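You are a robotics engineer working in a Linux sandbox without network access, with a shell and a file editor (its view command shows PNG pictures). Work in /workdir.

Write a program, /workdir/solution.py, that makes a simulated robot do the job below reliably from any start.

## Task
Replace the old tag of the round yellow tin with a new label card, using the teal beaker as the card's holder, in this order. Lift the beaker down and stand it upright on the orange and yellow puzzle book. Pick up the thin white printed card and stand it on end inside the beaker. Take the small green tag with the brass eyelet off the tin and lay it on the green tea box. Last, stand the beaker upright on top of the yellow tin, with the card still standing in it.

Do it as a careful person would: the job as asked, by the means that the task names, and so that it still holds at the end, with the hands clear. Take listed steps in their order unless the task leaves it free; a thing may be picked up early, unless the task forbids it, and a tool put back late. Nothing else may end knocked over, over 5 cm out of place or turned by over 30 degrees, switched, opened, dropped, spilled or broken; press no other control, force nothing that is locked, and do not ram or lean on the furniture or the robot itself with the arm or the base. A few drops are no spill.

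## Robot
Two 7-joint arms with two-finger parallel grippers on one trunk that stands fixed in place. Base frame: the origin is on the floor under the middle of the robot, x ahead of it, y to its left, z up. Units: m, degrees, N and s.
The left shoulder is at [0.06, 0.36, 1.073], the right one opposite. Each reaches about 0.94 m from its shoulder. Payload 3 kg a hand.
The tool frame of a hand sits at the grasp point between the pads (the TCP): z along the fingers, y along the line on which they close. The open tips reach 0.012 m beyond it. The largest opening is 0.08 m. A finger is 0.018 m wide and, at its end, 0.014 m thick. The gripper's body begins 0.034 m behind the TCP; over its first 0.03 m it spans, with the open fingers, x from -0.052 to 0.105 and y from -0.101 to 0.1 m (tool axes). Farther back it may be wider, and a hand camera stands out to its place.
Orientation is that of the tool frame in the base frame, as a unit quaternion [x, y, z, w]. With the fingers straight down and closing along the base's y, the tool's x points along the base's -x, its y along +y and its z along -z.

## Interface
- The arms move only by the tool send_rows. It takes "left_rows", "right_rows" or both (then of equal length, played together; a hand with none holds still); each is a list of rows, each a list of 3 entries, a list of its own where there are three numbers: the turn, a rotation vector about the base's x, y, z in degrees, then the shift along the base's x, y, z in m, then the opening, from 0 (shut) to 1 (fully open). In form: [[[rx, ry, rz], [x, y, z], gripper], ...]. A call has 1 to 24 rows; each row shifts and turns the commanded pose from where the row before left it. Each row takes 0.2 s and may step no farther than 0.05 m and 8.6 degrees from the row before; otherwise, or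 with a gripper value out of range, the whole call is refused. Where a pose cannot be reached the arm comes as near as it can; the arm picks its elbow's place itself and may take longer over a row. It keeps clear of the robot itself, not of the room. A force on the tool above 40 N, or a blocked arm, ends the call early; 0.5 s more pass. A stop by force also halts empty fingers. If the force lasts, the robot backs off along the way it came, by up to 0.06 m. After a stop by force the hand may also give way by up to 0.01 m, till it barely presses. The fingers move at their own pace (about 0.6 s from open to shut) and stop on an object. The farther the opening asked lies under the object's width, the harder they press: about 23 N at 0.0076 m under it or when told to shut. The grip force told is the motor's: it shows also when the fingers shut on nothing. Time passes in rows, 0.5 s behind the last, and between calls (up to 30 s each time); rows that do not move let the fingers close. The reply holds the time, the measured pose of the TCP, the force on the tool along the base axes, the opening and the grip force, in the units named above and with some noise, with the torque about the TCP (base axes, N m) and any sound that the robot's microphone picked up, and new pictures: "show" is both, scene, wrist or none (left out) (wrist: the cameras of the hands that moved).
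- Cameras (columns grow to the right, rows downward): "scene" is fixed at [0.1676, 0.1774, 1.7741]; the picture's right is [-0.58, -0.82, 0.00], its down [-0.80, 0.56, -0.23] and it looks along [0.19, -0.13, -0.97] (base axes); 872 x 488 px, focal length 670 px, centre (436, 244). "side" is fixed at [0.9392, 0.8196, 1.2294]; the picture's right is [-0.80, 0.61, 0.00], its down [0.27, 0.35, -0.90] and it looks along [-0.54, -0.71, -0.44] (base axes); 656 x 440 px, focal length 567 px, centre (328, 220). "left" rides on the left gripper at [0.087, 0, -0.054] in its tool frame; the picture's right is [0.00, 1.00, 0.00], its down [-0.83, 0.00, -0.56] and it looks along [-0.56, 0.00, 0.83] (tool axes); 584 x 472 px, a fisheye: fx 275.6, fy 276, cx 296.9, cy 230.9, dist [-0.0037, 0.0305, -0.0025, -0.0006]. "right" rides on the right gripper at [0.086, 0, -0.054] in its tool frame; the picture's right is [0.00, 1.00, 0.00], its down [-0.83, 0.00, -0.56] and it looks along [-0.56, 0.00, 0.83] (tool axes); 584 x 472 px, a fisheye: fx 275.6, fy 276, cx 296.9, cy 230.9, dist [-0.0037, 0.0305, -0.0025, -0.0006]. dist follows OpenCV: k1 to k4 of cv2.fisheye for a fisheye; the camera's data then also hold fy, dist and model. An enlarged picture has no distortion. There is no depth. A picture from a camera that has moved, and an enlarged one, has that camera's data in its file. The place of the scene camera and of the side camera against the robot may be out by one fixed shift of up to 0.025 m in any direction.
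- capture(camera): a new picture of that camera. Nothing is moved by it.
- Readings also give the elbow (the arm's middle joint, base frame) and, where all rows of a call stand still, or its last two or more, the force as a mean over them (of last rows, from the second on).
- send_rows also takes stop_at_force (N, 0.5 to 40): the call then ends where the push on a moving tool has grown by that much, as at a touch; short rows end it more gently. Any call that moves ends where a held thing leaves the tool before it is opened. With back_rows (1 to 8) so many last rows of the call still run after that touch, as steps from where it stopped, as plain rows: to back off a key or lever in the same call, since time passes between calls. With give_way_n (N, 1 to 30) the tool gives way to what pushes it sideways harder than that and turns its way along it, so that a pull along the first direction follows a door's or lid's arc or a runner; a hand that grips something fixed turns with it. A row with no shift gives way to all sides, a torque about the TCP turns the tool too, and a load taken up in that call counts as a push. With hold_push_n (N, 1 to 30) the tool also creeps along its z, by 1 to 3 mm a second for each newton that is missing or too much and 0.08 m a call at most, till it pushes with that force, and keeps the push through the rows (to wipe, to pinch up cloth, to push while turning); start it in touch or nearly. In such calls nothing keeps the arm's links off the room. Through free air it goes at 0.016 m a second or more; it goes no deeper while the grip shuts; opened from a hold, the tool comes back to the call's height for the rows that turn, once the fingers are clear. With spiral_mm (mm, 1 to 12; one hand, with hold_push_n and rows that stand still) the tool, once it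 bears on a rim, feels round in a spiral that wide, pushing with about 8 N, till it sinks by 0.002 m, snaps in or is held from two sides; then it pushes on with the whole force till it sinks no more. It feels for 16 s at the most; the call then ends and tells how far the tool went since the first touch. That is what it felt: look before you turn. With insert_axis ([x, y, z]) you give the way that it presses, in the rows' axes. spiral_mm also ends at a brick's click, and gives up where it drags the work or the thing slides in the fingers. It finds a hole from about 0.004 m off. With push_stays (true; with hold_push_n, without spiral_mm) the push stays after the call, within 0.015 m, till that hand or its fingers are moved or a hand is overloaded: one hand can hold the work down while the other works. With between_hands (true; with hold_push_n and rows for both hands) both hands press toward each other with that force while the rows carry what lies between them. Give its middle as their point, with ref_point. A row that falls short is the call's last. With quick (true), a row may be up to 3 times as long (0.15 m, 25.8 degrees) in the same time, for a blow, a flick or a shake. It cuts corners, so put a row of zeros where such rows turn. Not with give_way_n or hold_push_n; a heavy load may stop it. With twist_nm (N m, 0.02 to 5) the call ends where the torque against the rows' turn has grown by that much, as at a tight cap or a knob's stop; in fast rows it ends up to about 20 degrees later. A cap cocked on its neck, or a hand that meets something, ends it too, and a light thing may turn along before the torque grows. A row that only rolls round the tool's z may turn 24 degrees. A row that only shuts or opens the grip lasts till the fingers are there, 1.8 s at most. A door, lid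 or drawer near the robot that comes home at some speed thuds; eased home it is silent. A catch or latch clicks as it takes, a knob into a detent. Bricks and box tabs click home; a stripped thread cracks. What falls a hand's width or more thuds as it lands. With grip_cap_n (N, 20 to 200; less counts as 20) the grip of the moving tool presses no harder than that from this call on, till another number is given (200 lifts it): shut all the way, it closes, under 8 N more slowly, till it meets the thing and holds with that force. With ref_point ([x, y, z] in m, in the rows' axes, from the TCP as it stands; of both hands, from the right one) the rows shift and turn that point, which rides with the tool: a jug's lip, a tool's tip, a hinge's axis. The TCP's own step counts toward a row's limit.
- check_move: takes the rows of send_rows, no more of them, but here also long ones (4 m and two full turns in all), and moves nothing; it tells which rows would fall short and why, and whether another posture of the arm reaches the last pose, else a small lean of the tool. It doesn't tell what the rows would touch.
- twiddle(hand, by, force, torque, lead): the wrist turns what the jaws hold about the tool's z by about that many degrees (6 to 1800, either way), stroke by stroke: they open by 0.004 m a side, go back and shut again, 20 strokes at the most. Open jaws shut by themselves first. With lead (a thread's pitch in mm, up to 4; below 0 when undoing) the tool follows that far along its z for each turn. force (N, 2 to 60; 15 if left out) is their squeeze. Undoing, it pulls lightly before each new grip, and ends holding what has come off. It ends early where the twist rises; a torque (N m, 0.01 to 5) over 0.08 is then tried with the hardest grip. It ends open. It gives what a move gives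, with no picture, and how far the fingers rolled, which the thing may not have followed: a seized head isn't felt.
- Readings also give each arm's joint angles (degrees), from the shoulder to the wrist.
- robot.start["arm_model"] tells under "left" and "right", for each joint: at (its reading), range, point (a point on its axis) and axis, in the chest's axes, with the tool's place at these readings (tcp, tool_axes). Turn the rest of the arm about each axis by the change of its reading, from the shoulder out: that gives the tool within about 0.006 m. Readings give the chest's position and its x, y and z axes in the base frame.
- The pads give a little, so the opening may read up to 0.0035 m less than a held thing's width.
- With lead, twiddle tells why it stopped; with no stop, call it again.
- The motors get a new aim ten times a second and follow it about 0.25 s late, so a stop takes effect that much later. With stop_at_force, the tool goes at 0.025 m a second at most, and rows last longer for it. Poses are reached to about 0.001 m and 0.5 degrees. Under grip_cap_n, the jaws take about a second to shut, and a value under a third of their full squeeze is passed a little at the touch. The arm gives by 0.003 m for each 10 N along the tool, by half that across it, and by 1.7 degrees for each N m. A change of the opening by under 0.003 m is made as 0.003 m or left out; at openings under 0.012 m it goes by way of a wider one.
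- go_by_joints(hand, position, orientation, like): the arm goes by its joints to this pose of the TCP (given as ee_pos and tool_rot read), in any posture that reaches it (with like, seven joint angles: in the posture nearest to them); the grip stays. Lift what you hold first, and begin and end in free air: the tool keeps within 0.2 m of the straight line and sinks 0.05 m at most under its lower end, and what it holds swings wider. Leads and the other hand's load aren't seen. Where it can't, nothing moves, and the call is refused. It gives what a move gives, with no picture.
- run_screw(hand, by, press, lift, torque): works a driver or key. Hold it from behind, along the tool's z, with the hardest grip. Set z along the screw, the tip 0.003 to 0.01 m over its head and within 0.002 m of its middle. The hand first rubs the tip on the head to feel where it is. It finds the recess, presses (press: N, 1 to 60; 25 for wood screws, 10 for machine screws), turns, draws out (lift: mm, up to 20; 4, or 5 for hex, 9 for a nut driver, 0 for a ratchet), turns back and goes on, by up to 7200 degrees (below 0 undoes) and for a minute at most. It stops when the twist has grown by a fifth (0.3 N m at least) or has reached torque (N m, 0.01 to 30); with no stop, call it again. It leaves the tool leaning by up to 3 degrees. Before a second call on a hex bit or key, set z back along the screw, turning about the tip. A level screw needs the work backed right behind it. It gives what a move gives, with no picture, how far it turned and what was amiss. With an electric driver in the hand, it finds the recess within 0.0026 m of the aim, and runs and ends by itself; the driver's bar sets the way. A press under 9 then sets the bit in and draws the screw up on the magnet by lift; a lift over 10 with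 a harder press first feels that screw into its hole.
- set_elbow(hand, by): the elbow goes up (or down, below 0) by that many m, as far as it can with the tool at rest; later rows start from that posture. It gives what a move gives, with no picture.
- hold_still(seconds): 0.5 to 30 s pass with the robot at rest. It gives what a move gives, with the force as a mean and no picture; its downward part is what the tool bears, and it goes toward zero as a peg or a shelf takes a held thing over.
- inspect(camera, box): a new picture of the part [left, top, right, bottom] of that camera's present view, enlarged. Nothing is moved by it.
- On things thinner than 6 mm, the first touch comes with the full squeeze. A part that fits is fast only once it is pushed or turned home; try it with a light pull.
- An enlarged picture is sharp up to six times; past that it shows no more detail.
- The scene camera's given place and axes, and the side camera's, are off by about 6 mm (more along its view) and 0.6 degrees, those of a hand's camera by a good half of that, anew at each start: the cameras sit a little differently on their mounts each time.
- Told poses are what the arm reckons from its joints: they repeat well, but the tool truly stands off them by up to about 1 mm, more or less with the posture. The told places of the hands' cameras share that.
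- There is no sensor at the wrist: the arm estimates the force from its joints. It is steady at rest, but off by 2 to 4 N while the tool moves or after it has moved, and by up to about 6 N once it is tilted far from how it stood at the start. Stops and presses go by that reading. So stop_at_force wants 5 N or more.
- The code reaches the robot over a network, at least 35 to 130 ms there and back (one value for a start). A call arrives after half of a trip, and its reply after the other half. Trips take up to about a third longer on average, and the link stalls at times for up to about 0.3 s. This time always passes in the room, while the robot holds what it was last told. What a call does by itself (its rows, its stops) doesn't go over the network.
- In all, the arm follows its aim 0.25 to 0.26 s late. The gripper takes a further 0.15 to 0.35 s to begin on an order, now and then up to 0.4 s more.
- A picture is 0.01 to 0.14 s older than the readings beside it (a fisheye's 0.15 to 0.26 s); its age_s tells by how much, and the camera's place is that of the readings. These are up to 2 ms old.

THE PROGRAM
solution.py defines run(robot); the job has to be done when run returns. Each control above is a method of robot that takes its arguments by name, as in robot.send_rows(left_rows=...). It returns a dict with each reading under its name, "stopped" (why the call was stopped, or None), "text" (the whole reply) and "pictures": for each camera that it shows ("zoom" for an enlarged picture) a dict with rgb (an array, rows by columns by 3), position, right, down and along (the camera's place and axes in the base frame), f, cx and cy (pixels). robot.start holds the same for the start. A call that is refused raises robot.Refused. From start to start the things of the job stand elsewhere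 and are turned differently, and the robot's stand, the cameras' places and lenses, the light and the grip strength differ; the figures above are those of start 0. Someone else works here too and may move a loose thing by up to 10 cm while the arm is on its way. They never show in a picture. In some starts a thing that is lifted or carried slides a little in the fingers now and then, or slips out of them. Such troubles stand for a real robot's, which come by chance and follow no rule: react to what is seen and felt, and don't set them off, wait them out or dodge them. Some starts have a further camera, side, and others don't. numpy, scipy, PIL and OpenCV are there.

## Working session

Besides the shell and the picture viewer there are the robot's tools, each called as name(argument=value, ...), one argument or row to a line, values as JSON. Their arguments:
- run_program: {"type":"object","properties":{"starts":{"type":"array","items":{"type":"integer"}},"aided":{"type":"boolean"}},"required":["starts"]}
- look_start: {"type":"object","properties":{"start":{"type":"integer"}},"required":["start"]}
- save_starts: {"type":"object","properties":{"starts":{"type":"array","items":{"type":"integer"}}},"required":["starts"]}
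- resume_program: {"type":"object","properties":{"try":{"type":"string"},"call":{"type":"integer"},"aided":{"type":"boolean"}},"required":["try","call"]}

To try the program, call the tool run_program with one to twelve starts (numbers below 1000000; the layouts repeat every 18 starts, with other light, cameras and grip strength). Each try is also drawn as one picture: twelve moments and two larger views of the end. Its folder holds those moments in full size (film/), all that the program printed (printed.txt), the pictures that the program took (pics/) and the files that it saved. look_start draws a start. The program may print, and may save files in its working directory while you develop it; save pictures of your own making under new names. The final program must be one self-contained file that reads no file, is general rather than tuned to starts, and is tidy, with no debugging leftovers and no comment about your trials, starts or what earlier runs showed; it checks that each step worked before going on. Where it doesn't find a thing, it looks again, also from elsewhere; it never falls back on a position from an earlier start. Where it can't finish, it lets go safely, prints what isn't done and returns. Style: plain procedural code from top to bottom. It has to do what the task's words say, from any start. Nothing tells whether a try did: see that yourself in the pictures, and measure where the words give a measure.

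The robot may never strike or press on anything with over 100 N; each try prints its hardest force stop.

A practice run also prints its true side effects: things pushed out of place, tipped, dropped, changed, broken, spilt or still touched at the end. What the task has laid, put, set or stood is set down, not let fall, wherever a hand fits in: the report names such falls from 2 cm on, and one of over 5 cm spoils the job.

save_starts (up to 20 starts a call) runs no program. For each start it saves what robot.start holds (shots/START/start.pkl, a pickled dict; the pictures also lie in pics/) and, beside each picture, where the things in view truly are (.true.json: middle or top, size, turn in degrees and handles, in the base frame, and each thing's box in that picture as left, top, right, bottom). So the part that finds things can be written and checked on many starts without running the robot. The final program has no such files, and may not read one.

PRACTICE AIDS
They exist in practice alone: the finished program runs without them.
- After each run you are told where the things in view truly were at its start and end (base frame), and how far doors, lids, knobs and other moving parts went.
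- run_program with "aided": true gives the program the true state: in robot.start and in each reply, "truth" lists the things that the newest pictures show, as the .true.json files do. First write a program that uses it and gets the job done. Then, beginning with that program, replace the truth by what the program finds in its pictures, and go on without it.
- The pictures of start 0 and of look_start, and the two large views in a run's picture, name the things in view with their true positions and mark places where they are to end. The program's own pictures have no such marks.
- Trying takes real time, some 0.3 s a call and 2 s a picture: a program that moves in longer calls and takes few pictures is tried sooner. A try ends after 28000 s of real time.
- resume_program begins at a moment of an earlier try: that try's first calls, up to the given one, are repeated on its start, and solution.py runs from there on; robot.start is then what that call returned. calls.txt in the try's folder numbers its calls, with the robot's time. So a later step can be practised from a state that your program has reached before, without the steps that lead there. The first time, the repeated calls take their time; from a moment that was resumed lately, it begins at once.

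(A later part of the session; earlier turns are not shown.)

```bash
cd /workdir && cat build.sh && cat src/p0_head.py && cat src/p1_see.py
```

```text
#!/bin/bash
cd /workdir; cat src/p[0-9]*.py > final.py
if [ "$1" = final ]; then cp final.py solution.py; else cat final.py src/dbg.py > solution.py; fi
python -m pyflakes final.py 2>/dev/null; python -c "import ast;ast.parse(open('/workdir/solution.py').read())"; wc -l final.py
"""Re-label the yellow tin: beaker onto the book, card into the beaker, old tag
onto the tea box, beaker with the card onto the tin.

Everything is found with the two hand cameras, by fitting the known outline of
each thing to the edges of its colour. Lengths are in m, angles in degrees.
"""
import cv2
import numpy as np
from scipy import ndimage
from scipy.spatial.transform import Rotation

UP = np.array([0.0, 0.0, 1.0])
DOWN = np.diag([-1.0, 1.0, -1.0])
HANDS = ("left", "right")
SHOULDER = {"left": np.array([0.06, 0.36, 1.073]), "right": np.array([0.06, -0.36, 1.073])}
PARK = {"left": np.array([0.35, 0.5, 1.15]), "right": np.array([0.25, -0.62, 1.15])}
SURVEY = [
    {"left": (np.array([0.35, 0.5, 1.2]), 0), "right": (np.array([0.35, -0.05, 1.2]), 0)},
    {"left": (np.array([0.65, 0.45, 1.2]), -15), "right": (np.array([0.62, -0.05, 1.2]), -15)},
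    {"left": (np.array([0.35, 0.15, 1.2]), 0), "right": (np.array([0.3, -0.45, 1.2]), 0)},
]
WORKSPACE = np.array([[0.2, -0.7, 0.5], [1.0, 0.75, 0.95]])
MAP_CORNER, MAP_SIZE = np.array([0.0, -0.9]), (115, 180)
ROBOT_DECK = (0.18, 0.75)  # how far ahead and how high the robot's own stand reaches

state = {}


class Trouble(Exception):
    """A step did not go as planned; the scene has to be looked at afresh."""


# ---------------------------------------------------------------- geometry

def unit(vector):
    return vector / np.linalg.norm(vector, axis=-1, keepdims=True)


def turn(axis, angle):
    return Rotation.from_euler(axis, angle, degrees=True).as_matrix()


def heading(vector):
    return np.degrees(np.arctan2(vector[1], vector[0]))


def direction(angle):
    return turn("z", angle)[:, 0]


def pointing(yaw, tilt=0.0):
    """Tool axes with the fingers down, then leaning by tilt toward the heading yaw."""
    return turn("z", yaw) @ turn("y", -tilt) @ DOWN


def righting(vector):
    """The least turn that makes a unit vector vertical."""
    return Rotation.align_vectors([UP], [vector])[0].as_matrix()


def wrap(angle, period=360):
    return (angle + period / 2) % period - period / 2


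def lean(vector):
    """Angle between a unit vector and the vertical."""
    return np.degrees(np.arccos(np.clip(vector[2], -1, 1)))


def apart(a, b):
    """Horizontal distance."""
    return np.linalg.norm((a - b)[..., :2], axis=-1)


def block(length, width, height, x=0.0, z=0.0):
    return np.array([[x + i * length / 2, j * width / 2, z + k * height / 2]
                     for i in (-1, 1) for j in (-1, 1) for k in (-1, 1)])


def lathe(*profile):
    angles = np.linspace(0, 2 * np.pi, 48, endpoint=False)
    return np.array([[r * np.cos(a), r * np.sin(a), z] for r, z in profile for a in angles])


EYELET = lathe((0.0107, 0.0015), (0.0068, 0.0127))

# Each thing is a list of convex parts round its middle, each with its colour.
PARTS = {
    "beaker": [(lathe((0.0288, -0.0495), (0.0348, 0.05)), "green")],
    "tin": [(lathe((0.0335, -0.025), (0.035, -0.023), (0.035, 0.023), (0.0335, 0.025)), "yellow")],
    "tea box": [(block(0.1, 0.065, 0.075), "green")],
    "book": [(block(0.13, 0.138, 0.002, 0.034, 0.003), "yellow"), (block(0.068, 0.138, 0.002, -0.065, 0.003), "orange")],
    "card": [(block(0.085, 0.055, 0.0008), "white")],
    "tag": [(EYELET, "brass"), (block(0.0592, 0.0493, 0.002), "green")],
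    "eyelet": [(EYELET, "brass")],
}
FLAT = [turn("z", yaw) for yaw in range(0, 180, 15)]
LYING = [turn("z", yaw) @ turn("y", 86.5) for yaw in range(0, 360, 20)]
TURNS = {
    "beaker": [np.eye(3)] + LYING,
    "tin": [np.eye(3)],
    "tea box": FLAT,
    "book": FLAT + [turn("z", 180) @ flat for flat in FLAT],
    "card": FLAT,
    "tag": FLAT,
    "eyelet": [np.eye(3)],
}


# ---------------------------------------------------------------- pictures

def project(view, points):
    local = (points - view["eye"]) @ view["axes"].T
    radius = np.hypot(local[..., 0], local[..., 1]) + 1e-9
    angle = np.arctan2(radius, local[..., 2])
    bent = angle * np.polyval([*view["dist"][::-1], 1.0], angle ** 2)
    return local[..., :2] * (bent / radius)[..., None] * view["focal"] + view["centre"]


def sample(image, pixels):
    """Values of an image at pixels of any array shape; zero outside."""
    flat = pixels.reshape(-1, 2).astype(np.float32)
    padded = np.pad(flat, ((0, -len(flat) % 256), (0, 0))).reshape(-1, 256, 2)
    values = cv2.remap(image, padded, None, cv2.INTER_LINEAR).reshape(-1, *image.shape[2:])
    return values[:len(flat)].reshape(pixels.shape[:-1] + image.shape[2:])


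def ramp(value, zero, one):
    return np.clip((value - zero) / (one - zero), 0, 1)


def chroma(rgb):
    """Log ratios of red to green and of green to blue, and the log brightness."""
    red, green, blue = np.moveaxis(np.log(cv2.GaussianBlur(rgb.astype(np.float32), (0, 0), 0.8) + 5), 2, 0)
    return red - green, green - blue, green


def colour_cast(views):
    """The camera's cast, judged by the wood of the table."""
    warm, gold, light = np.concatenate([chroma(view["rgb"]) for view in views], axis=1)
    wood = (abs(warm - 0.3) < 0.2) & (abs(gold - 0.36) < 0.24) & (light > 4.5)
    if wood.mean() < 0.03:
        return 0.0, 0.0
    return float(np.median(warm[wood])) - 0.27, float(np.median(gold[wood])) - 0.34


def bare_wood(like_wood, light):
    """Of the wood-coloured pixels, the large smooth stretches that are no darker than their surroundings."""
    blurred = [cv2.GaussianBlur(each.astype(np.float32), (0, 0), 25) for each in (light * like_wood, like_wood)]
    smooth = cv2.morphologyEx(light, cv2.MORPH_GRADIENT, np.ones((3, 3))) < 0.16
    mask = like_wood & smooth & (light > blurred[0] / (blurred[1] + 1e-4) - 0.28)
    labels = ndimage.label(ndimage.binary_opening(mask, np.ones((5, 5))))[0]
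    return (labels > 0) & (np.bincount(labels.ravel())[labels] > 1200)


def develop(view):
    """Apply the camera's calibration, and rate every pixel for each colour."""
    shift, cast = state["cameras"][view["hand"]]
    view["eye"] = view["told eye"] + shift @ view["axes"]
    warm, gold, light = chroma(view["rgb"])
    warm, gold = warm - cast[0], gold - cast[1]
    off_wood = gold - 1.3 * warm
    rows, columns = np.indices(light.shape)
    free = (np.hypot(columns - view["centre"][0], rows - view["centre"][1]) < 305) & (rows > 4) & (rows < 315)
    colours = {
        "green": ramp(off_wood, 0.06, 0.18) * ramp(warm, 0.16, 0.06) * ramp(gold, -0.12, -0.05)
        * ramp(light, 2.9, 3.3) * ramp(light, 5.2, 5.0),
        "yellow": ramp(off_wood, 0.1, 0.28) * ramp(warm, 0.04, 0.12) * ramp(light, 4.1, 4.4),
        "brass": ramp(gold, 0.4, 0.6) * ramp(off_wood, 0.0, 0.2) * ramp(warm, -0.04, 0.08),
        "orange": ramp(off_wood, -0.14, -0.26) * ramp(light + warm, 4.7, 5.0),
        "white": ramp(np.hypot(warm, gold), 0.24, 0.14) * ramp(light, 4.7, 5.1),
        "wood": bare_wood((abs(off_wood - 0.02) < 0.13) & (warm > 0.16) & (light > 4.2) & free, light),
        "free": free,
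    }
    view["colours"] = {name: value.astype(np.float32) for name, value in colours.items()}
    view["linear"] = (view["rgb"].astype(np.float32) / 255) ** 2.2
    return view


def raw_view(reply, hand):
    picture = reply["pictures"][hand]
    left, _, right = np.linalg.svd(np.array([picture[axis] for axis in ("right", "down", "along")], float))
    return {
        "hand": hand, "rgb": picture["rgb"], "axes": left @ right,
        "eye": np.array(picture["position"], float), "told eye": np.array(picture["position"], float),
        "focal": np.array([picture["f"], picture["fy"]]), "centre": np.array([picture["cx"], picture["cy"]]) - 0.5,
        "dist": np.array(picture["dist"], float),
        "tcp": np.array(reply[hand + "_ee_pos"]), "tool": Rotation.from_quat(reply[hand + "_tool_rot"]).as_matrix(),
    }


# Edges of an open finger in tool axes (mm): two ends, and whether it is known which side is lighter.
FINGER_EDGES = [
    ((8.5, 49.4, 9), (8.5, 49.4, -4), True), ((6.5, 48.5, -5.5), (-7.5, 48.5, -5.5), True),
    ((8.5, 54.6, -4), (8.5, 54.6, 9), False), ((8.5, 66.3, -20.5), (8.5, 57, -6.5), False),
    ((8.5, 67, -30), (8.5, 67, -23), False), ((8.5, 54, 10.3), (8.5, 42, 10.3), False),
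    ((8.5, 5, -32.6), (8.5, 38, -32.6), False),
]


def camera_shift(views):
    """How far a hand camera sits off its told place, judged by where it sees its own open fingers."""
    view = views[0]
    grey = np.mean([np.log(each["rgb"].mean(axis=2) + 20) for each in views], axis=0).astype(np.float32)
    first, last, signed = (np.array(column) for column in zip(*FINGER_EDGES))
    points = np.linspace(first, last, 8).reshape(-1, 3) / 1000
    ways = np.tile(last - first, (8, 1)) / 1e5
    points = (np.vstack([points, points * [1, -1, 1]]) + [0, 0.0005, 0]) @ view["tool"].T + view["tcp"]
    ways = np.vstack([ways, ways * [-1, 1, -1]]) @ view["tool"].T
    normals = unit(project(view, points + ways) - project(view, points))[:, ::-1] * [1, -1]
    best = np.zeros(3)
    for step, blur in ((0.0018, 3.0), (0.0004, 1.5), (0.0001, 1.0)):
        smooth = cv2.GaussianBlur(grey, (0, 0), blur)
        slope = np.dstack([cv2.Sobel(smooth, -1, 1, 0), cv2.Sobel(smooth, -1, 0, 1)]) * blur * 0.47
        shifts = best + np.mgrid[-8:9, -8:9, -8:9].reshape(3, -1).T * step
        pixels = project(view, points - (shifts @ view["axes"])[:, None])
        edge = np.tanh((sample(slope, pixels) * normals).sum(axis=2))
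        best = shifts[np.where(np.tile(signed, 16), 2 * edge, abs(edge)).mean(axis=1).argmax()]
    return best


# ---------------------------------------------------------------- finding things in pictures

def outline(view, corners, count):
    """Evenly spread points on the outline of a convex body, and the way outward at each."""
    sight = corners - view["eye"]
    ahead = unit(sight.mean(axis=0))
    across = unit(np.cross(ahead, view["axes"][1] + 0.01))
    flat = np.stack([sight @ across, sight @ np.cross(ahead, across)], axis=1) / np.maximum(sight @ ahead, 0.01)[:, None]
    first = cv2.convexHull((flat * 1000).astype(np.float32), returnPoints=False).ravel()
    last = np.roll(first, -1)
    lengths = np.linalg.norm(flat[last] - flat[first], axis=1)
    marks = (np.arange(count) + 0.5) * lengths.sum() / count
    side = np.searchsorted(lengths.cumsum(), marks)
    ways = (corners[last] - corners[first])[side]
    points = corners[last[side]] - ways * ((lengths.cumsum()[side] - marks) / lengths[side])[:, None]
    outward = unit(np.cross(points - view["eye"], ways))
    return points, outward * np.sign(((points - corners.mean(axis=0)) * outward).sum())


def likeness(name, views, axes, middles, margin):
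    """For each middle, 0 to 1: does the thing's colour lie just inside its outline there, and not just outside?"""
    scores = []
    for corners, colour in PARTS[name]:
        total, seen = 0.0, 0.0
        for view in views:
            points, outward = outline(view, corners @ axes.T + middles[0], 28)
            gap = max(margin, 2.2 * np.linalg.norm(middles[0] - view["eye"]) / view["focal"][0])
            pixels = project(view, np.stack([points - gap * outward, points + gap * outward]) + (middles - middles[0])[:, None, None])
            inside, outside = np.moveaxis(sample(view["colours"][colour], pixels), 1, 0)
            free = sample(view["colours"]["free"], pixels[:, 1])
            total = total + (inside * (1 - 0.7 * outside) * free).mean(axis=1)
            seen = seen + free.mean(axis=1)
        scores.append(total / np.maximum(seen, 0.6 * len(views)))
    return np.prod(scores, axis=0) ** (1 / len(scores))


def edge_offsets(view, colour, pixels, normals, reach):
    """Along each normal: how far off the border of the colour lies (pixels), and how clear it is."""
    steps = np.arange(-reach - 4, reach + 5)
    profile = sample(view["colours"][colour], pixels[:, None] + steps[:, None] * normals[:, None])
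    drop = ndimage.correlate1d(profile, np.array([1, 1, 1, 0.5, 0, -0.5, -1, -1, -1]) / 3.5)[:, 4:-4]
    best = (drop * (1 - 0.4 * (steps[4:-4] / reach) ** 2)).argmax(axis=1)
    offsets = steps[4:-4][best].astype(float)
    for _ in range(2):
        line = sample(view["linear"], pixels[:, None] + (offsets[:, None] + np.arange(-3, 4))[..., None] * normals[:, None])
        contrast = line[:, :1] - line[:, -1:]
        share = ((line[:, 1:-1] - line[:, -1:]) * contrast).sum(axis=2) / ((contrast ** 2).sum(axis=2) + 1e-8)
        offsets += np.clip(share, 0, 1).sum(axis=1) - 2.5
    visible = np.linalg.norm(line[:, 0] ** 0.45 - line[:, -1] ** 0.45, axis=1)
    free = sample(view["colours"]["free"], pixels + (offsets[:, None] + 3) * normals)
    return offsets, ramp(drop[np.arange(len(best)), best], 0.25, 0.6) * ramp(visible, 0.03, 0.1) * free


def fit(name, views, axes, middle, sway=0.3):
    """Refine a pose till the outline lies on the edges; sway is how much tilt to expect."""
    stiffness = np.diag(1 / np.array([*np.radians([sway, sway, 20]), 0.02, 0.02, 0.02]) ** 2)
    change = np.zeros(6)
    for span in (0.014, 0.01, 0.007, 0.004, 0.002, 0.002):
        slopes, offsets, weights, scales = [], [], [], []
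        for view in views:
            pixel_size = np.linalg.norm(middle - view["eye"]) / view["focal"][0]
            for corners, colour in PARTS[name]:
                points, outward = outline(view, corners @ axes.T + middle, 70)
                pixels = project(view, points)
                normals = (project(view, points + 1e-4 * outward) - pixels) / 1e-4
                gain = np.linalg.norm(normals, axis=1)
                reach = int(max(3, span / pixel_size))
                offset, clear = edge_offsets(view, colour, pixels, normals / gain[:, None], reach)
                slopes.append(np.hstack([np.cross(points - middle, outward), outward]))
                offsets.append(offset / gain)
                weights.append(0.1 * clear / (pixel_size ** 2 + 0.0003 ** 2))
                scales.append(reach / gain / 3.5)
        slopes, offsets, weights, scales = (np.concatenate(each) for each in (slopes, offsets, weights, scales))
        step = np.zeros(6)
        for _ in range(6):
            trust = weights / (1 + ((offsets - slopes @ step) / scales) ** 2) ** 2
            step = np.linalg.solve(slopes.T @ (slopes * trust[:, None]) + stiffness,
                                   slopes.T @ (trust * offsets) - stiffness @ change)
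        change += step
        axes, middle = Rotation.from_rotvec(step[:3]).as_matrix() @ axes, middle + step[3:]
    return {"axes": axes, "middle": middle, "score": likeness(name, views, axes, middle[None], 0.002)[0]}


def search(name, views, box, turns=None, taken=()):
    """The best fitting pose of a thing with its middle in the box and outside the taken spheres, or None."""
    grid = np.stack(np.meshgrid(*(np.arange(low, high + 0.005, 0.01) for low, high in box.T), indexing="ij"), axis=-1)
    total, seen = 0.0, 0.0
    for view in views:
        pixels = project(view, grid)
        free = sample(view["colours"]["free"], pixels)
        total, seen = total + free * sample(view["colours"][PARTS[name][0][1]], pixels), seen + free
    coloured = total > 0.55 * np.maximum(seen, 0.6 * len(views))
    spots = grid[ndimage.binary_dilation(coloured, iterations=2)]
    for middle, radius in taken:
        spots = spots[np.linalg.norm(spots - middle, axis=1) > radius]
    cells = np.unique(np.floor(spots / 0.06), axis=0, return_inverse=True)[1].ravel()
    guesses = []
    for cell in np.unique(cells):
        middles = spots[cells == cell]
        middles = middles[np.argsort(np.linalg.norm(middles - middles.mean(axis=0), axis=1))]
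        for axes in turns or TURNS[name]:
            scores = likeness(name, views, axes, middles, 0.006)
            guesses.append((scores.max(), axes, middles[scores.argmax()]))
    guesses.sort(key=lambda guess: -guess[0])
    poses = [fit(name, views, axes, middle) for _, axes, middle in guesses[:6]]
    return max(poses, key=lambda pose: pose["score"], default=None)


def contrast(view, points, outward):
    """Log colour just inside these points of an outline, less that just outside."""
    gap = 1.6 * np.linalg.norm(points - view["eye"], axis=-1, keepdims=True) / view["focal"][0]
    inside, outside = (np.log(sample(view["linear"], project(view, points + side * gap * outward)) + 0.004)
                       for side in (-1, 1))
    return inside - outside


def card_in_fingers(view, tcp, tool):
    """The pose in tool axes of a card pinched by another hand, from its three free edges."""
    sides = [[0.0275, 0, z] for z in np.linspace(-0.015, 0.04, 12)]
    points = np.vstack([sides, np.multiply(sides, [-1, 1, 1]), [[x, 0, 0.0425] for x in np.linspace(-0.025, 0.025, 16)]])
    outward = np.repeat([[1, 0, 0], [-1, 0, 0], [0, 0, 1]], [12, 12, 16], axis=0)
    best = np.array([0.0, 0.03, 0.0])
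    for steps in ((0.002, 0.002, 2.5), (0.0004, 0.0004, 0.4)):
        tries = best + np.mgrid[-10:11, -13:14, -12:13].reshape(3, -1).T * steps
        axes = turn("y", tries[:, 2:])
        middles = tries[:, :1] * [1, 0, 0] + tries[:, 1:2] * [0, 0, 1]
        seen = contrast(view, (points @ axes.transpose(0, 2, 1) + middles[:, None]) @ tool.T + tcp,
                        outward @ axes.transpose(0, 2, 1) @ tool.T)
        scores = np.tanh(np.linalg.norm(seen, axis=2) / 2).mean(axis=1) + 0.3 * np.tanh(seen.mean(axis=2)).mean(axis=1)
        best = tries[scores.argmax()]
    return {"axes": axes[scores.argmax()], "middle": middles[scores.argmax()], "score": scores.max()}


def card_top_edge(views, beaker):
    """The upper edge of a card standing in the beaker: a light line against the dark inside."""
    yaw, offset, height = np.mgrid[0:180:3, -0.018:0.0181:0.001, -0.012:0.015:0.0015].reshape(3, -1, 1)
    along = np.hstack([np.cos(np.radians(yaw)), np.sin(np.radians(yaw)), 0 * yaw])
    across = np.cross(UP, along)
    middles = beaker["middle"] + (0.05 + height) * UP + offset * across
    points = middles[:, None] + np.linspace(-0.019, 0.019, 12)[:, None] * along[:, None]
    scores = 0.0
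    for view in views:
        red = np.log(view["linear"][..., 0] + 0.004)
        aside = unit(np.cross(points - view["eye"], along[:, None])) * 0.003
        line, one, other = (sample(red, project(view, points + side * aside)) for side in (0, -1, 1))
        scores = scores + np.percentile(2 * line - np.minimum(one, other) - np.maximum(line, np.maximum(one, other)), 20, axis=1)
    best = scores.argmax()
    return {"middle": middles[best], "yaw": yaw[best, 0], "score": scores[best] / len(views)}


# ---------------------------------------------------------------- what stands on the table

def cells(points):
    """Indices of the map's cells under these points."""
    index = np.round((points[..., :2] - MAP_CORNER) / 0.01).astype(int)
    return tuple(np.moveaxis(np.clip(index, 0, np.subtract(MAP_SIZE, 1)), -1, 0))


def corners_of(name, pose):
    return np.vstack([corners for corners, _ in PARTS[name]]) @ pose["axes"].T + pose["middle"]


def footprint(corners, margin=0):
    mask = np.zeros(MAP_SIZE, np.uint8)
    cv2.fillConvexPoly(mask, cv2.convexHull(np.stack(cells(corners)[::-1], axis=1).astype(np.int32)), 1)
    return ndimage.maximum_filter(mask, 2 * margin + 1) > 0


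def carve(views, table):
    """A height map: space is free wherever some view sees bare wood through it."""
    x, y, z = np.mgrid[:MAP_SIZE[0], :MAP_SIZE[1], :23] * 0.01
    grid = np.stack([x + MAP_CORNER[0], y + MAP_CORNER[1], z + table], axis=-1)
    free = sum(sample(view["colours"]["wood"], project(view, grid)) for view in views) > 0.5
    heights = table + 0.01 * np.cumprod(~free, axis=2).sum(axis=2)
    top = footprint(cv2.boxPoints(cv2.minAreaRect(grid[free[..., 0], 0, :2].astype(np.float32))))
    heights[~ndimage.binary_erosion(top, iterations=2) & (ndimage.minimum_filter(heights, 5) <= table)] = table
    heights[~top] = table
    heights[grid[..., 0, 0] < ROBOT_DECK[0]] = ROBOT_DECK[1]
    return heights, top
```

```bash
cd /workdir && cat src/p2_move.py
```

```text
def height_map(skip=None):
    """The clutter, with the things of the job where they were last seen."""
    heights = state["clutter"].copy()
    for name, pose in state["places"].items():
        corners = corners_of(name, pose)
        under = footprint(corners)
        if name != skip:
            heights[under] = np.maximum(heights[under], corners[:, 2].max())
    return ndimage.maximum_filter(heights, 3)


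def hand_points(opening):
    """Points on the underside of the hand, in tool axes."""
    body = np.mgrid[-0.05:0.051:0.02, -0.1:0.101:0.02, -0.064:-0.033:0.03].reshape(3, -1).T
    camera = np.mgrid[0.065:0.106:0.02, -0.04:0.041:0.02, -0.084:-0.033:0.05].reshape(3, -1).T
    wrist = lathe((0.055, -0.1), (0.06, -0.16), (0.06, -0.22))[::4]
    fingers = [[x, side * (opening / 2 + y), z] for x in (-0.009, 0.009) for side in (-1, 1)
               for y, z in ((0, 0.011), (0.014, 0.011), (0.027, -0.022))]
    return np.vstack([body, camera, wrist, fingers])


def clearance(heights, points, position, axes):
    """By how much the lowest of these tool points clears what lies under it."""
    world = points @ axes.T + position
    return (world[:, 2] - heights[cells(world)]).min()


# ---------------------------------------------------------------- moving

def hand_pose(hand):
    readings = state["readings"]
    return np.array(readings[hand + "_ee_pos"]), Rotation.from_quat(readings[hand + "_tool_rot"]).as_matrix()


def other(hand):
    return HANDS[hand == "left"]


def azimuth(hand, point):
    return heading(point - SHOULDER[hand])


def row(hand, start, goal, share=1.0):
    spin = Rotation.from_matrix(goal[1] @ start[1].T).as_rotvec(degrees=True)
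    return [(spin * share).tolist(), ((goal[0] - start[0]) * share).tolist(), state["grip"][hand]]


def still(hand, count):
    return [[[0, 0, 0], [0, 0, 0], state["grip"][hand]]] * count


def rows_to(hand, position, axes, step):
    start = hand_pose(hand)
    spin, shift, _ = row(hand, start, (position, axes))
    count = int(np.ceil(max(np.linalg.norm(shift) / step, np.linalg.norm(spin) / 7, 0.5)))
    return [row(hand, start, (position, axes), 1 / count)] * count


def play(rows, **options):
    """Send each hand's rows; returns the last reply. Any stop but a touch that was asked for is trouble."""
    length = max(len(each) for each in rows.values())
    rows = {hand: each + still(hand, length - len(each)) for hand, each in rows.items()}
    for first in range(0, length, 24):
        reply = state["robot"].send_rows(**{hand + "_rows": each[first:first + 24] for hand, each in rows.items()}, **options)
        state["readings"].update(reply)
        stopped = reply["stopped"]
        if stopped and "left the tool" in stopped:
            lose_grip()
        if stopped and "stop_at_force" in options and "force" in stopped:
            break
        if stopped:
            raise Trouble(stopped)
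    return reply


def move(hand, position, axes=None, step=0.035, feel=None):
    """A straight move. With feel (N) it ends at a touch, and tells whether there was one."""
    axes = hand_pose(hand)[1] if axes is None else axes
    options = {"stop_at_force": feel} if feel else {}
    for _ in range(2):
        if play({hand: rows_to(hand, position, axes, step)}, **options)["stopped"]:
            return True
        spin, shift, _ = row(hand, hand_pose(hand), (position, axes))
        if np.linalg.norm(shift) < 0.005 and np.linalg.norm(spin) < 2.5:
            return False
    raise Trouble(f"the {hand} hand cannot reach {np.round(position, 3)}")


def shift_hand(hand, by, **options):
    return move(hand, hand_pose(hand)[0] + by, **options)


def travel(hand, position, axes):
    """Go to a pose, passing with the hand and its load above everything on the way."""
    start, start_axes = hand_pose(hand)
    points, held = hand_points(0.08), state["held"]
    if held and held["hand"] == hand:
        points = np.vstack([points, corners_of(held["name"], held)])
    heights, spin = height_map(), Rotation.from_matrix(axes @ start_axes.T).as_rotvec()
    level = 0.025 - min(clearance(heights, points, (start + share * (position - start)) * [1, 1, 0],
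                                  Rotation.from_rotvec(share * spin).as_matrix() @ start_axes)
                        for share in np.linspace(0, 1, 60))
    if start[2] < level - 0.002:
        move(hand, np.r_[start[:2], level])
    move(hand, np.r_[position[:2], max(position[2], level)], axes)
    if position[2] < level - 0.002:
        move(hand, position, axes)


def reachable(hand, poses):
    path = [hand_pose(hand)] + poses
    try:
        reply = state["robot"].check_move(**{hand + "_rows": [row(hand, a, b) for a, b in zip(path, path[1:])]})
    except state["robot"].Refused:
        return False
    return "every row is in reach" in reply["text"]


def first_reachable(options, what):
    """Of plans with a cost, a hand and poses, the cheapest that the arm can follow."""
    for plan in sorted(options, key=lambda plan: plan["cost"])[:60]:
        if reachable(plan["hand"], plan["poses"]):
            return plan
    raise Trouble(f"no hand can get at the {what}")


def crowding(heights, position, axes, opening):
    """A cost that grows as the hand comes near to things, and is prohibitive where it would hit them."""
    room = clearance(heights, hand_points(opening)[:-12], position, axes)
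    return 200 * max(0.0, 0.015 - room) + 2000 * max(0.0, -0.01 - room)


def set_grip(hand, opening):
    """Returns how far the fingers stand apart afterwards."""
    state["grip"][hand] = opening / 0.08
    play({hand: still(hand, 1)})
    return state["readings"][hand + "_opening"]


def park(*hands):
    for hand in hands:
        if np.linalg.norm(hand_pose(hand)[0] - PARK[hand]) > 0.02:
            travel(hand, PARK[hand], DOWN)


def take_hold(hand, name):
    position, axes = hand_pose(hand)
    pose = state["places"].pop(name)
    state["held"] = {"hand": hand, "name": name, "from": (position, axes),
                     "axes": axes.T @ pose["axes"], "middle": (pose["middle"] - position) @ axes}


def held_pose():
    held = state["held"]
    position, axes = hand_pose(held["hand"])
    return {"axes": axes @ held["axes"], "middle": position + axes @ held["middle"]}


def let_go(opening):
    held = state["held"]
    state["places"][held["name"]] = held_pose()
    state["fallen"].discard(held["name"])
    state["held"] = None
    set_grip(held["hand"], opening)


def lose_grip():
    held, state["held"] = state["held"], None
    if held:
        state["fallen"].add(held["name"])
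    raise Trouble(f"the {held['name'] if held else 'thing'} slipped out of the fingers")


def lower_till_touch(hand, position, axes):
    """Set the load down where the hand would be at this position; tells whether it met something near there."""
    last = None
    while move(hand, position - 0.01 * UP, axes, step=0.002, feel=6):
        height = hand_pose(hand)[0][2] - position[2]
        if height < 0.003 or (last is not None and last - height < 0.0015):
            return height < 0.014
        last = height
    return False


# ---------------------------------------------------------------- looking

def look(hand):
    return develop(raw_view(play({hand: still(hand, 3)}, show="wrist"), hand))


def without_load(view):
    """The view with the part hidden by the thing in the hand marked as not free."""
    held = state["held"]
    if not held or held["hand"] != view["hand"]:
        return view
    pixels = project(view, corners_of(held["name"], held) @ view["tool"].T + view["tcp"])
    hidden = cv2.fillConvexPoly(np.zeros(view["rgb"].shape[:2], np.uint8), cv2.convexHull(pixels.astype(np.int32)), 1)
    return {**view, "colours": {**view["colours"], "free": view["colours"]["free"] * (ndimage.maximum_filter(hidden, 17) == 0)}}


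def around(middle, reach, height):
    return np.array([middle - [reach, reach, height], middle + [reach, reach, height]])


def locate(name, views):
    """Find a thing again in close views, near where it was last seen."""
    views = [without_load(view) for view in views]
    last = state["places"][name]
    turns = None
    if name == "beaker":
        turns = [np.eye(3)] if upright(last) else LYING
    pose = search(name, views[-1:], around(last["middle"], 0.12, 0.02), turns)
    if not pose or pose["score"] < 0.45:
        raise Trouble(f"the {name} is not where it was")
    if len(views) > 1 and likeness(name, views[:1], pose["axes"], pose["middle"][None], 0.005)[0] > 0.45:
        pose = fit(name, views, pose["axes"], pose["middle"])
    state["places"][name] = pose
    return pose


def has_moved(before, after):
    return np.linalg.norm(after["middle"] - before["middle"]) > 0.02


def upright(pose):
    return lean(pose["axes"][:, 2]) < 12


def survey_views(round_number):
    """Pictures of the whole table from high up, with each hand that is free, and from new places each round."""
    free = [hand for hand in HANDS if not state["held"] or state["held"]["hand"] != hand]
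    aside = 0.05 * np.array([(0, 0, 0), (1, 1, 0), (-1, -1, 0)][round_number % 3])
    views = []
    park(*HANDS)
    for stop in SURVEY:
        for hand in free:
            state["grip"][hand] = 1.0
        play({hand: rows_to(hand, stop[hand][0] + aside, pointing(0, stop[hand][1]), 0.04) for hand in free})
        reply = play({hand: still(hand, 3) for hand in free}, show="wrist")
        views += [raw_view(reply, hand) for hand in free]
    for hand in free:
        if hand not in state["cameras"]:
            own = [view for view in views if view["hand"] == hand]
            state["cameras"][hand] = camera_shift(own), colour_cast(own)
    play({hand: rows_to(hand, PARK[hand], DOWN, 0.04) for hand in free})
    return [develop(view) for view in views]


def survey(round_number):
    """Find all things of the job anew, and map what stands round them."""
    views = survey_views(round_number)
    places = {}

    def find(name, low, high, least, turns=None, taken=()):
        box = np.array([[*WORKSPACE[0, :2], low], [*WORKSPACE[1, :2], high]])
        pose = search(name, views, box, turns, [(places[each]["middle"], radius) for each, radius in taken if each in places])
        if pose and pose["score"] > max(least, places.get(name, {"score": 0})["score"]):
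            places[name] = pose

    if state["table"] is None:
        find("book", *WORKSPACE[:, 2], 0.5)
        if "book" not in places:
            raise Trouble("the book is not to be seen")
        state["table"] = places["book"]["middle"][2] - 0.004
    table = state["table"]
    find("book", table - 0.005, table + 0.015, 0.5)
    find("tin", table + 0.015, table + 0.035, 0.45, taken=[("book", 0.1)])
    find("tea box", table + 0.025, table + 0.05, 0.4)
    find("beaker", table + 0.04, table + 0.14, 0.45, [np.eye(3)], [("tea box", 0.055)])
    find("beaker", table + 0.02, table + 0.05, 0.5, LYING, [("tea box", 0.06)])
    find("card", table - 0.005, table + 0.2, 0.8)
    find("tag", table - 0.005, table + 0.1, 0.5)
    if state["held"]:
        places.pop(state["held"]["name"], None)
    clutter, state["table top"] = carve(views, table)
    for name, pose in places.items():
        corners = corners_of(name, pose)
        near = footprint(corners, 2 if name in ("book", "tea box", "beaker") else 1)
        clutter[near] = np.minimum(clutter[near], table if name != "card" else corners[:, 2].min())
        if name == "card" and pose["middle"][2] > table + 0.03:
            state["stand"] = corners
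    if state["stand"] is not None:
        clutter[footprint(state["stand"])] = state["stand"][:, 2].min()
    state["places"], state["clutter"] = places, clutter


def place_of(name):
    if name not in state["places"]:
        raise Trouble(f"the {name} is not to be seen")
    return state["places"][name]


def top_of(name):
    pose = place_of(name)
    return np.r_[pose["middle"][:2], corners_of(name, pose)[:, 2].max()]
```

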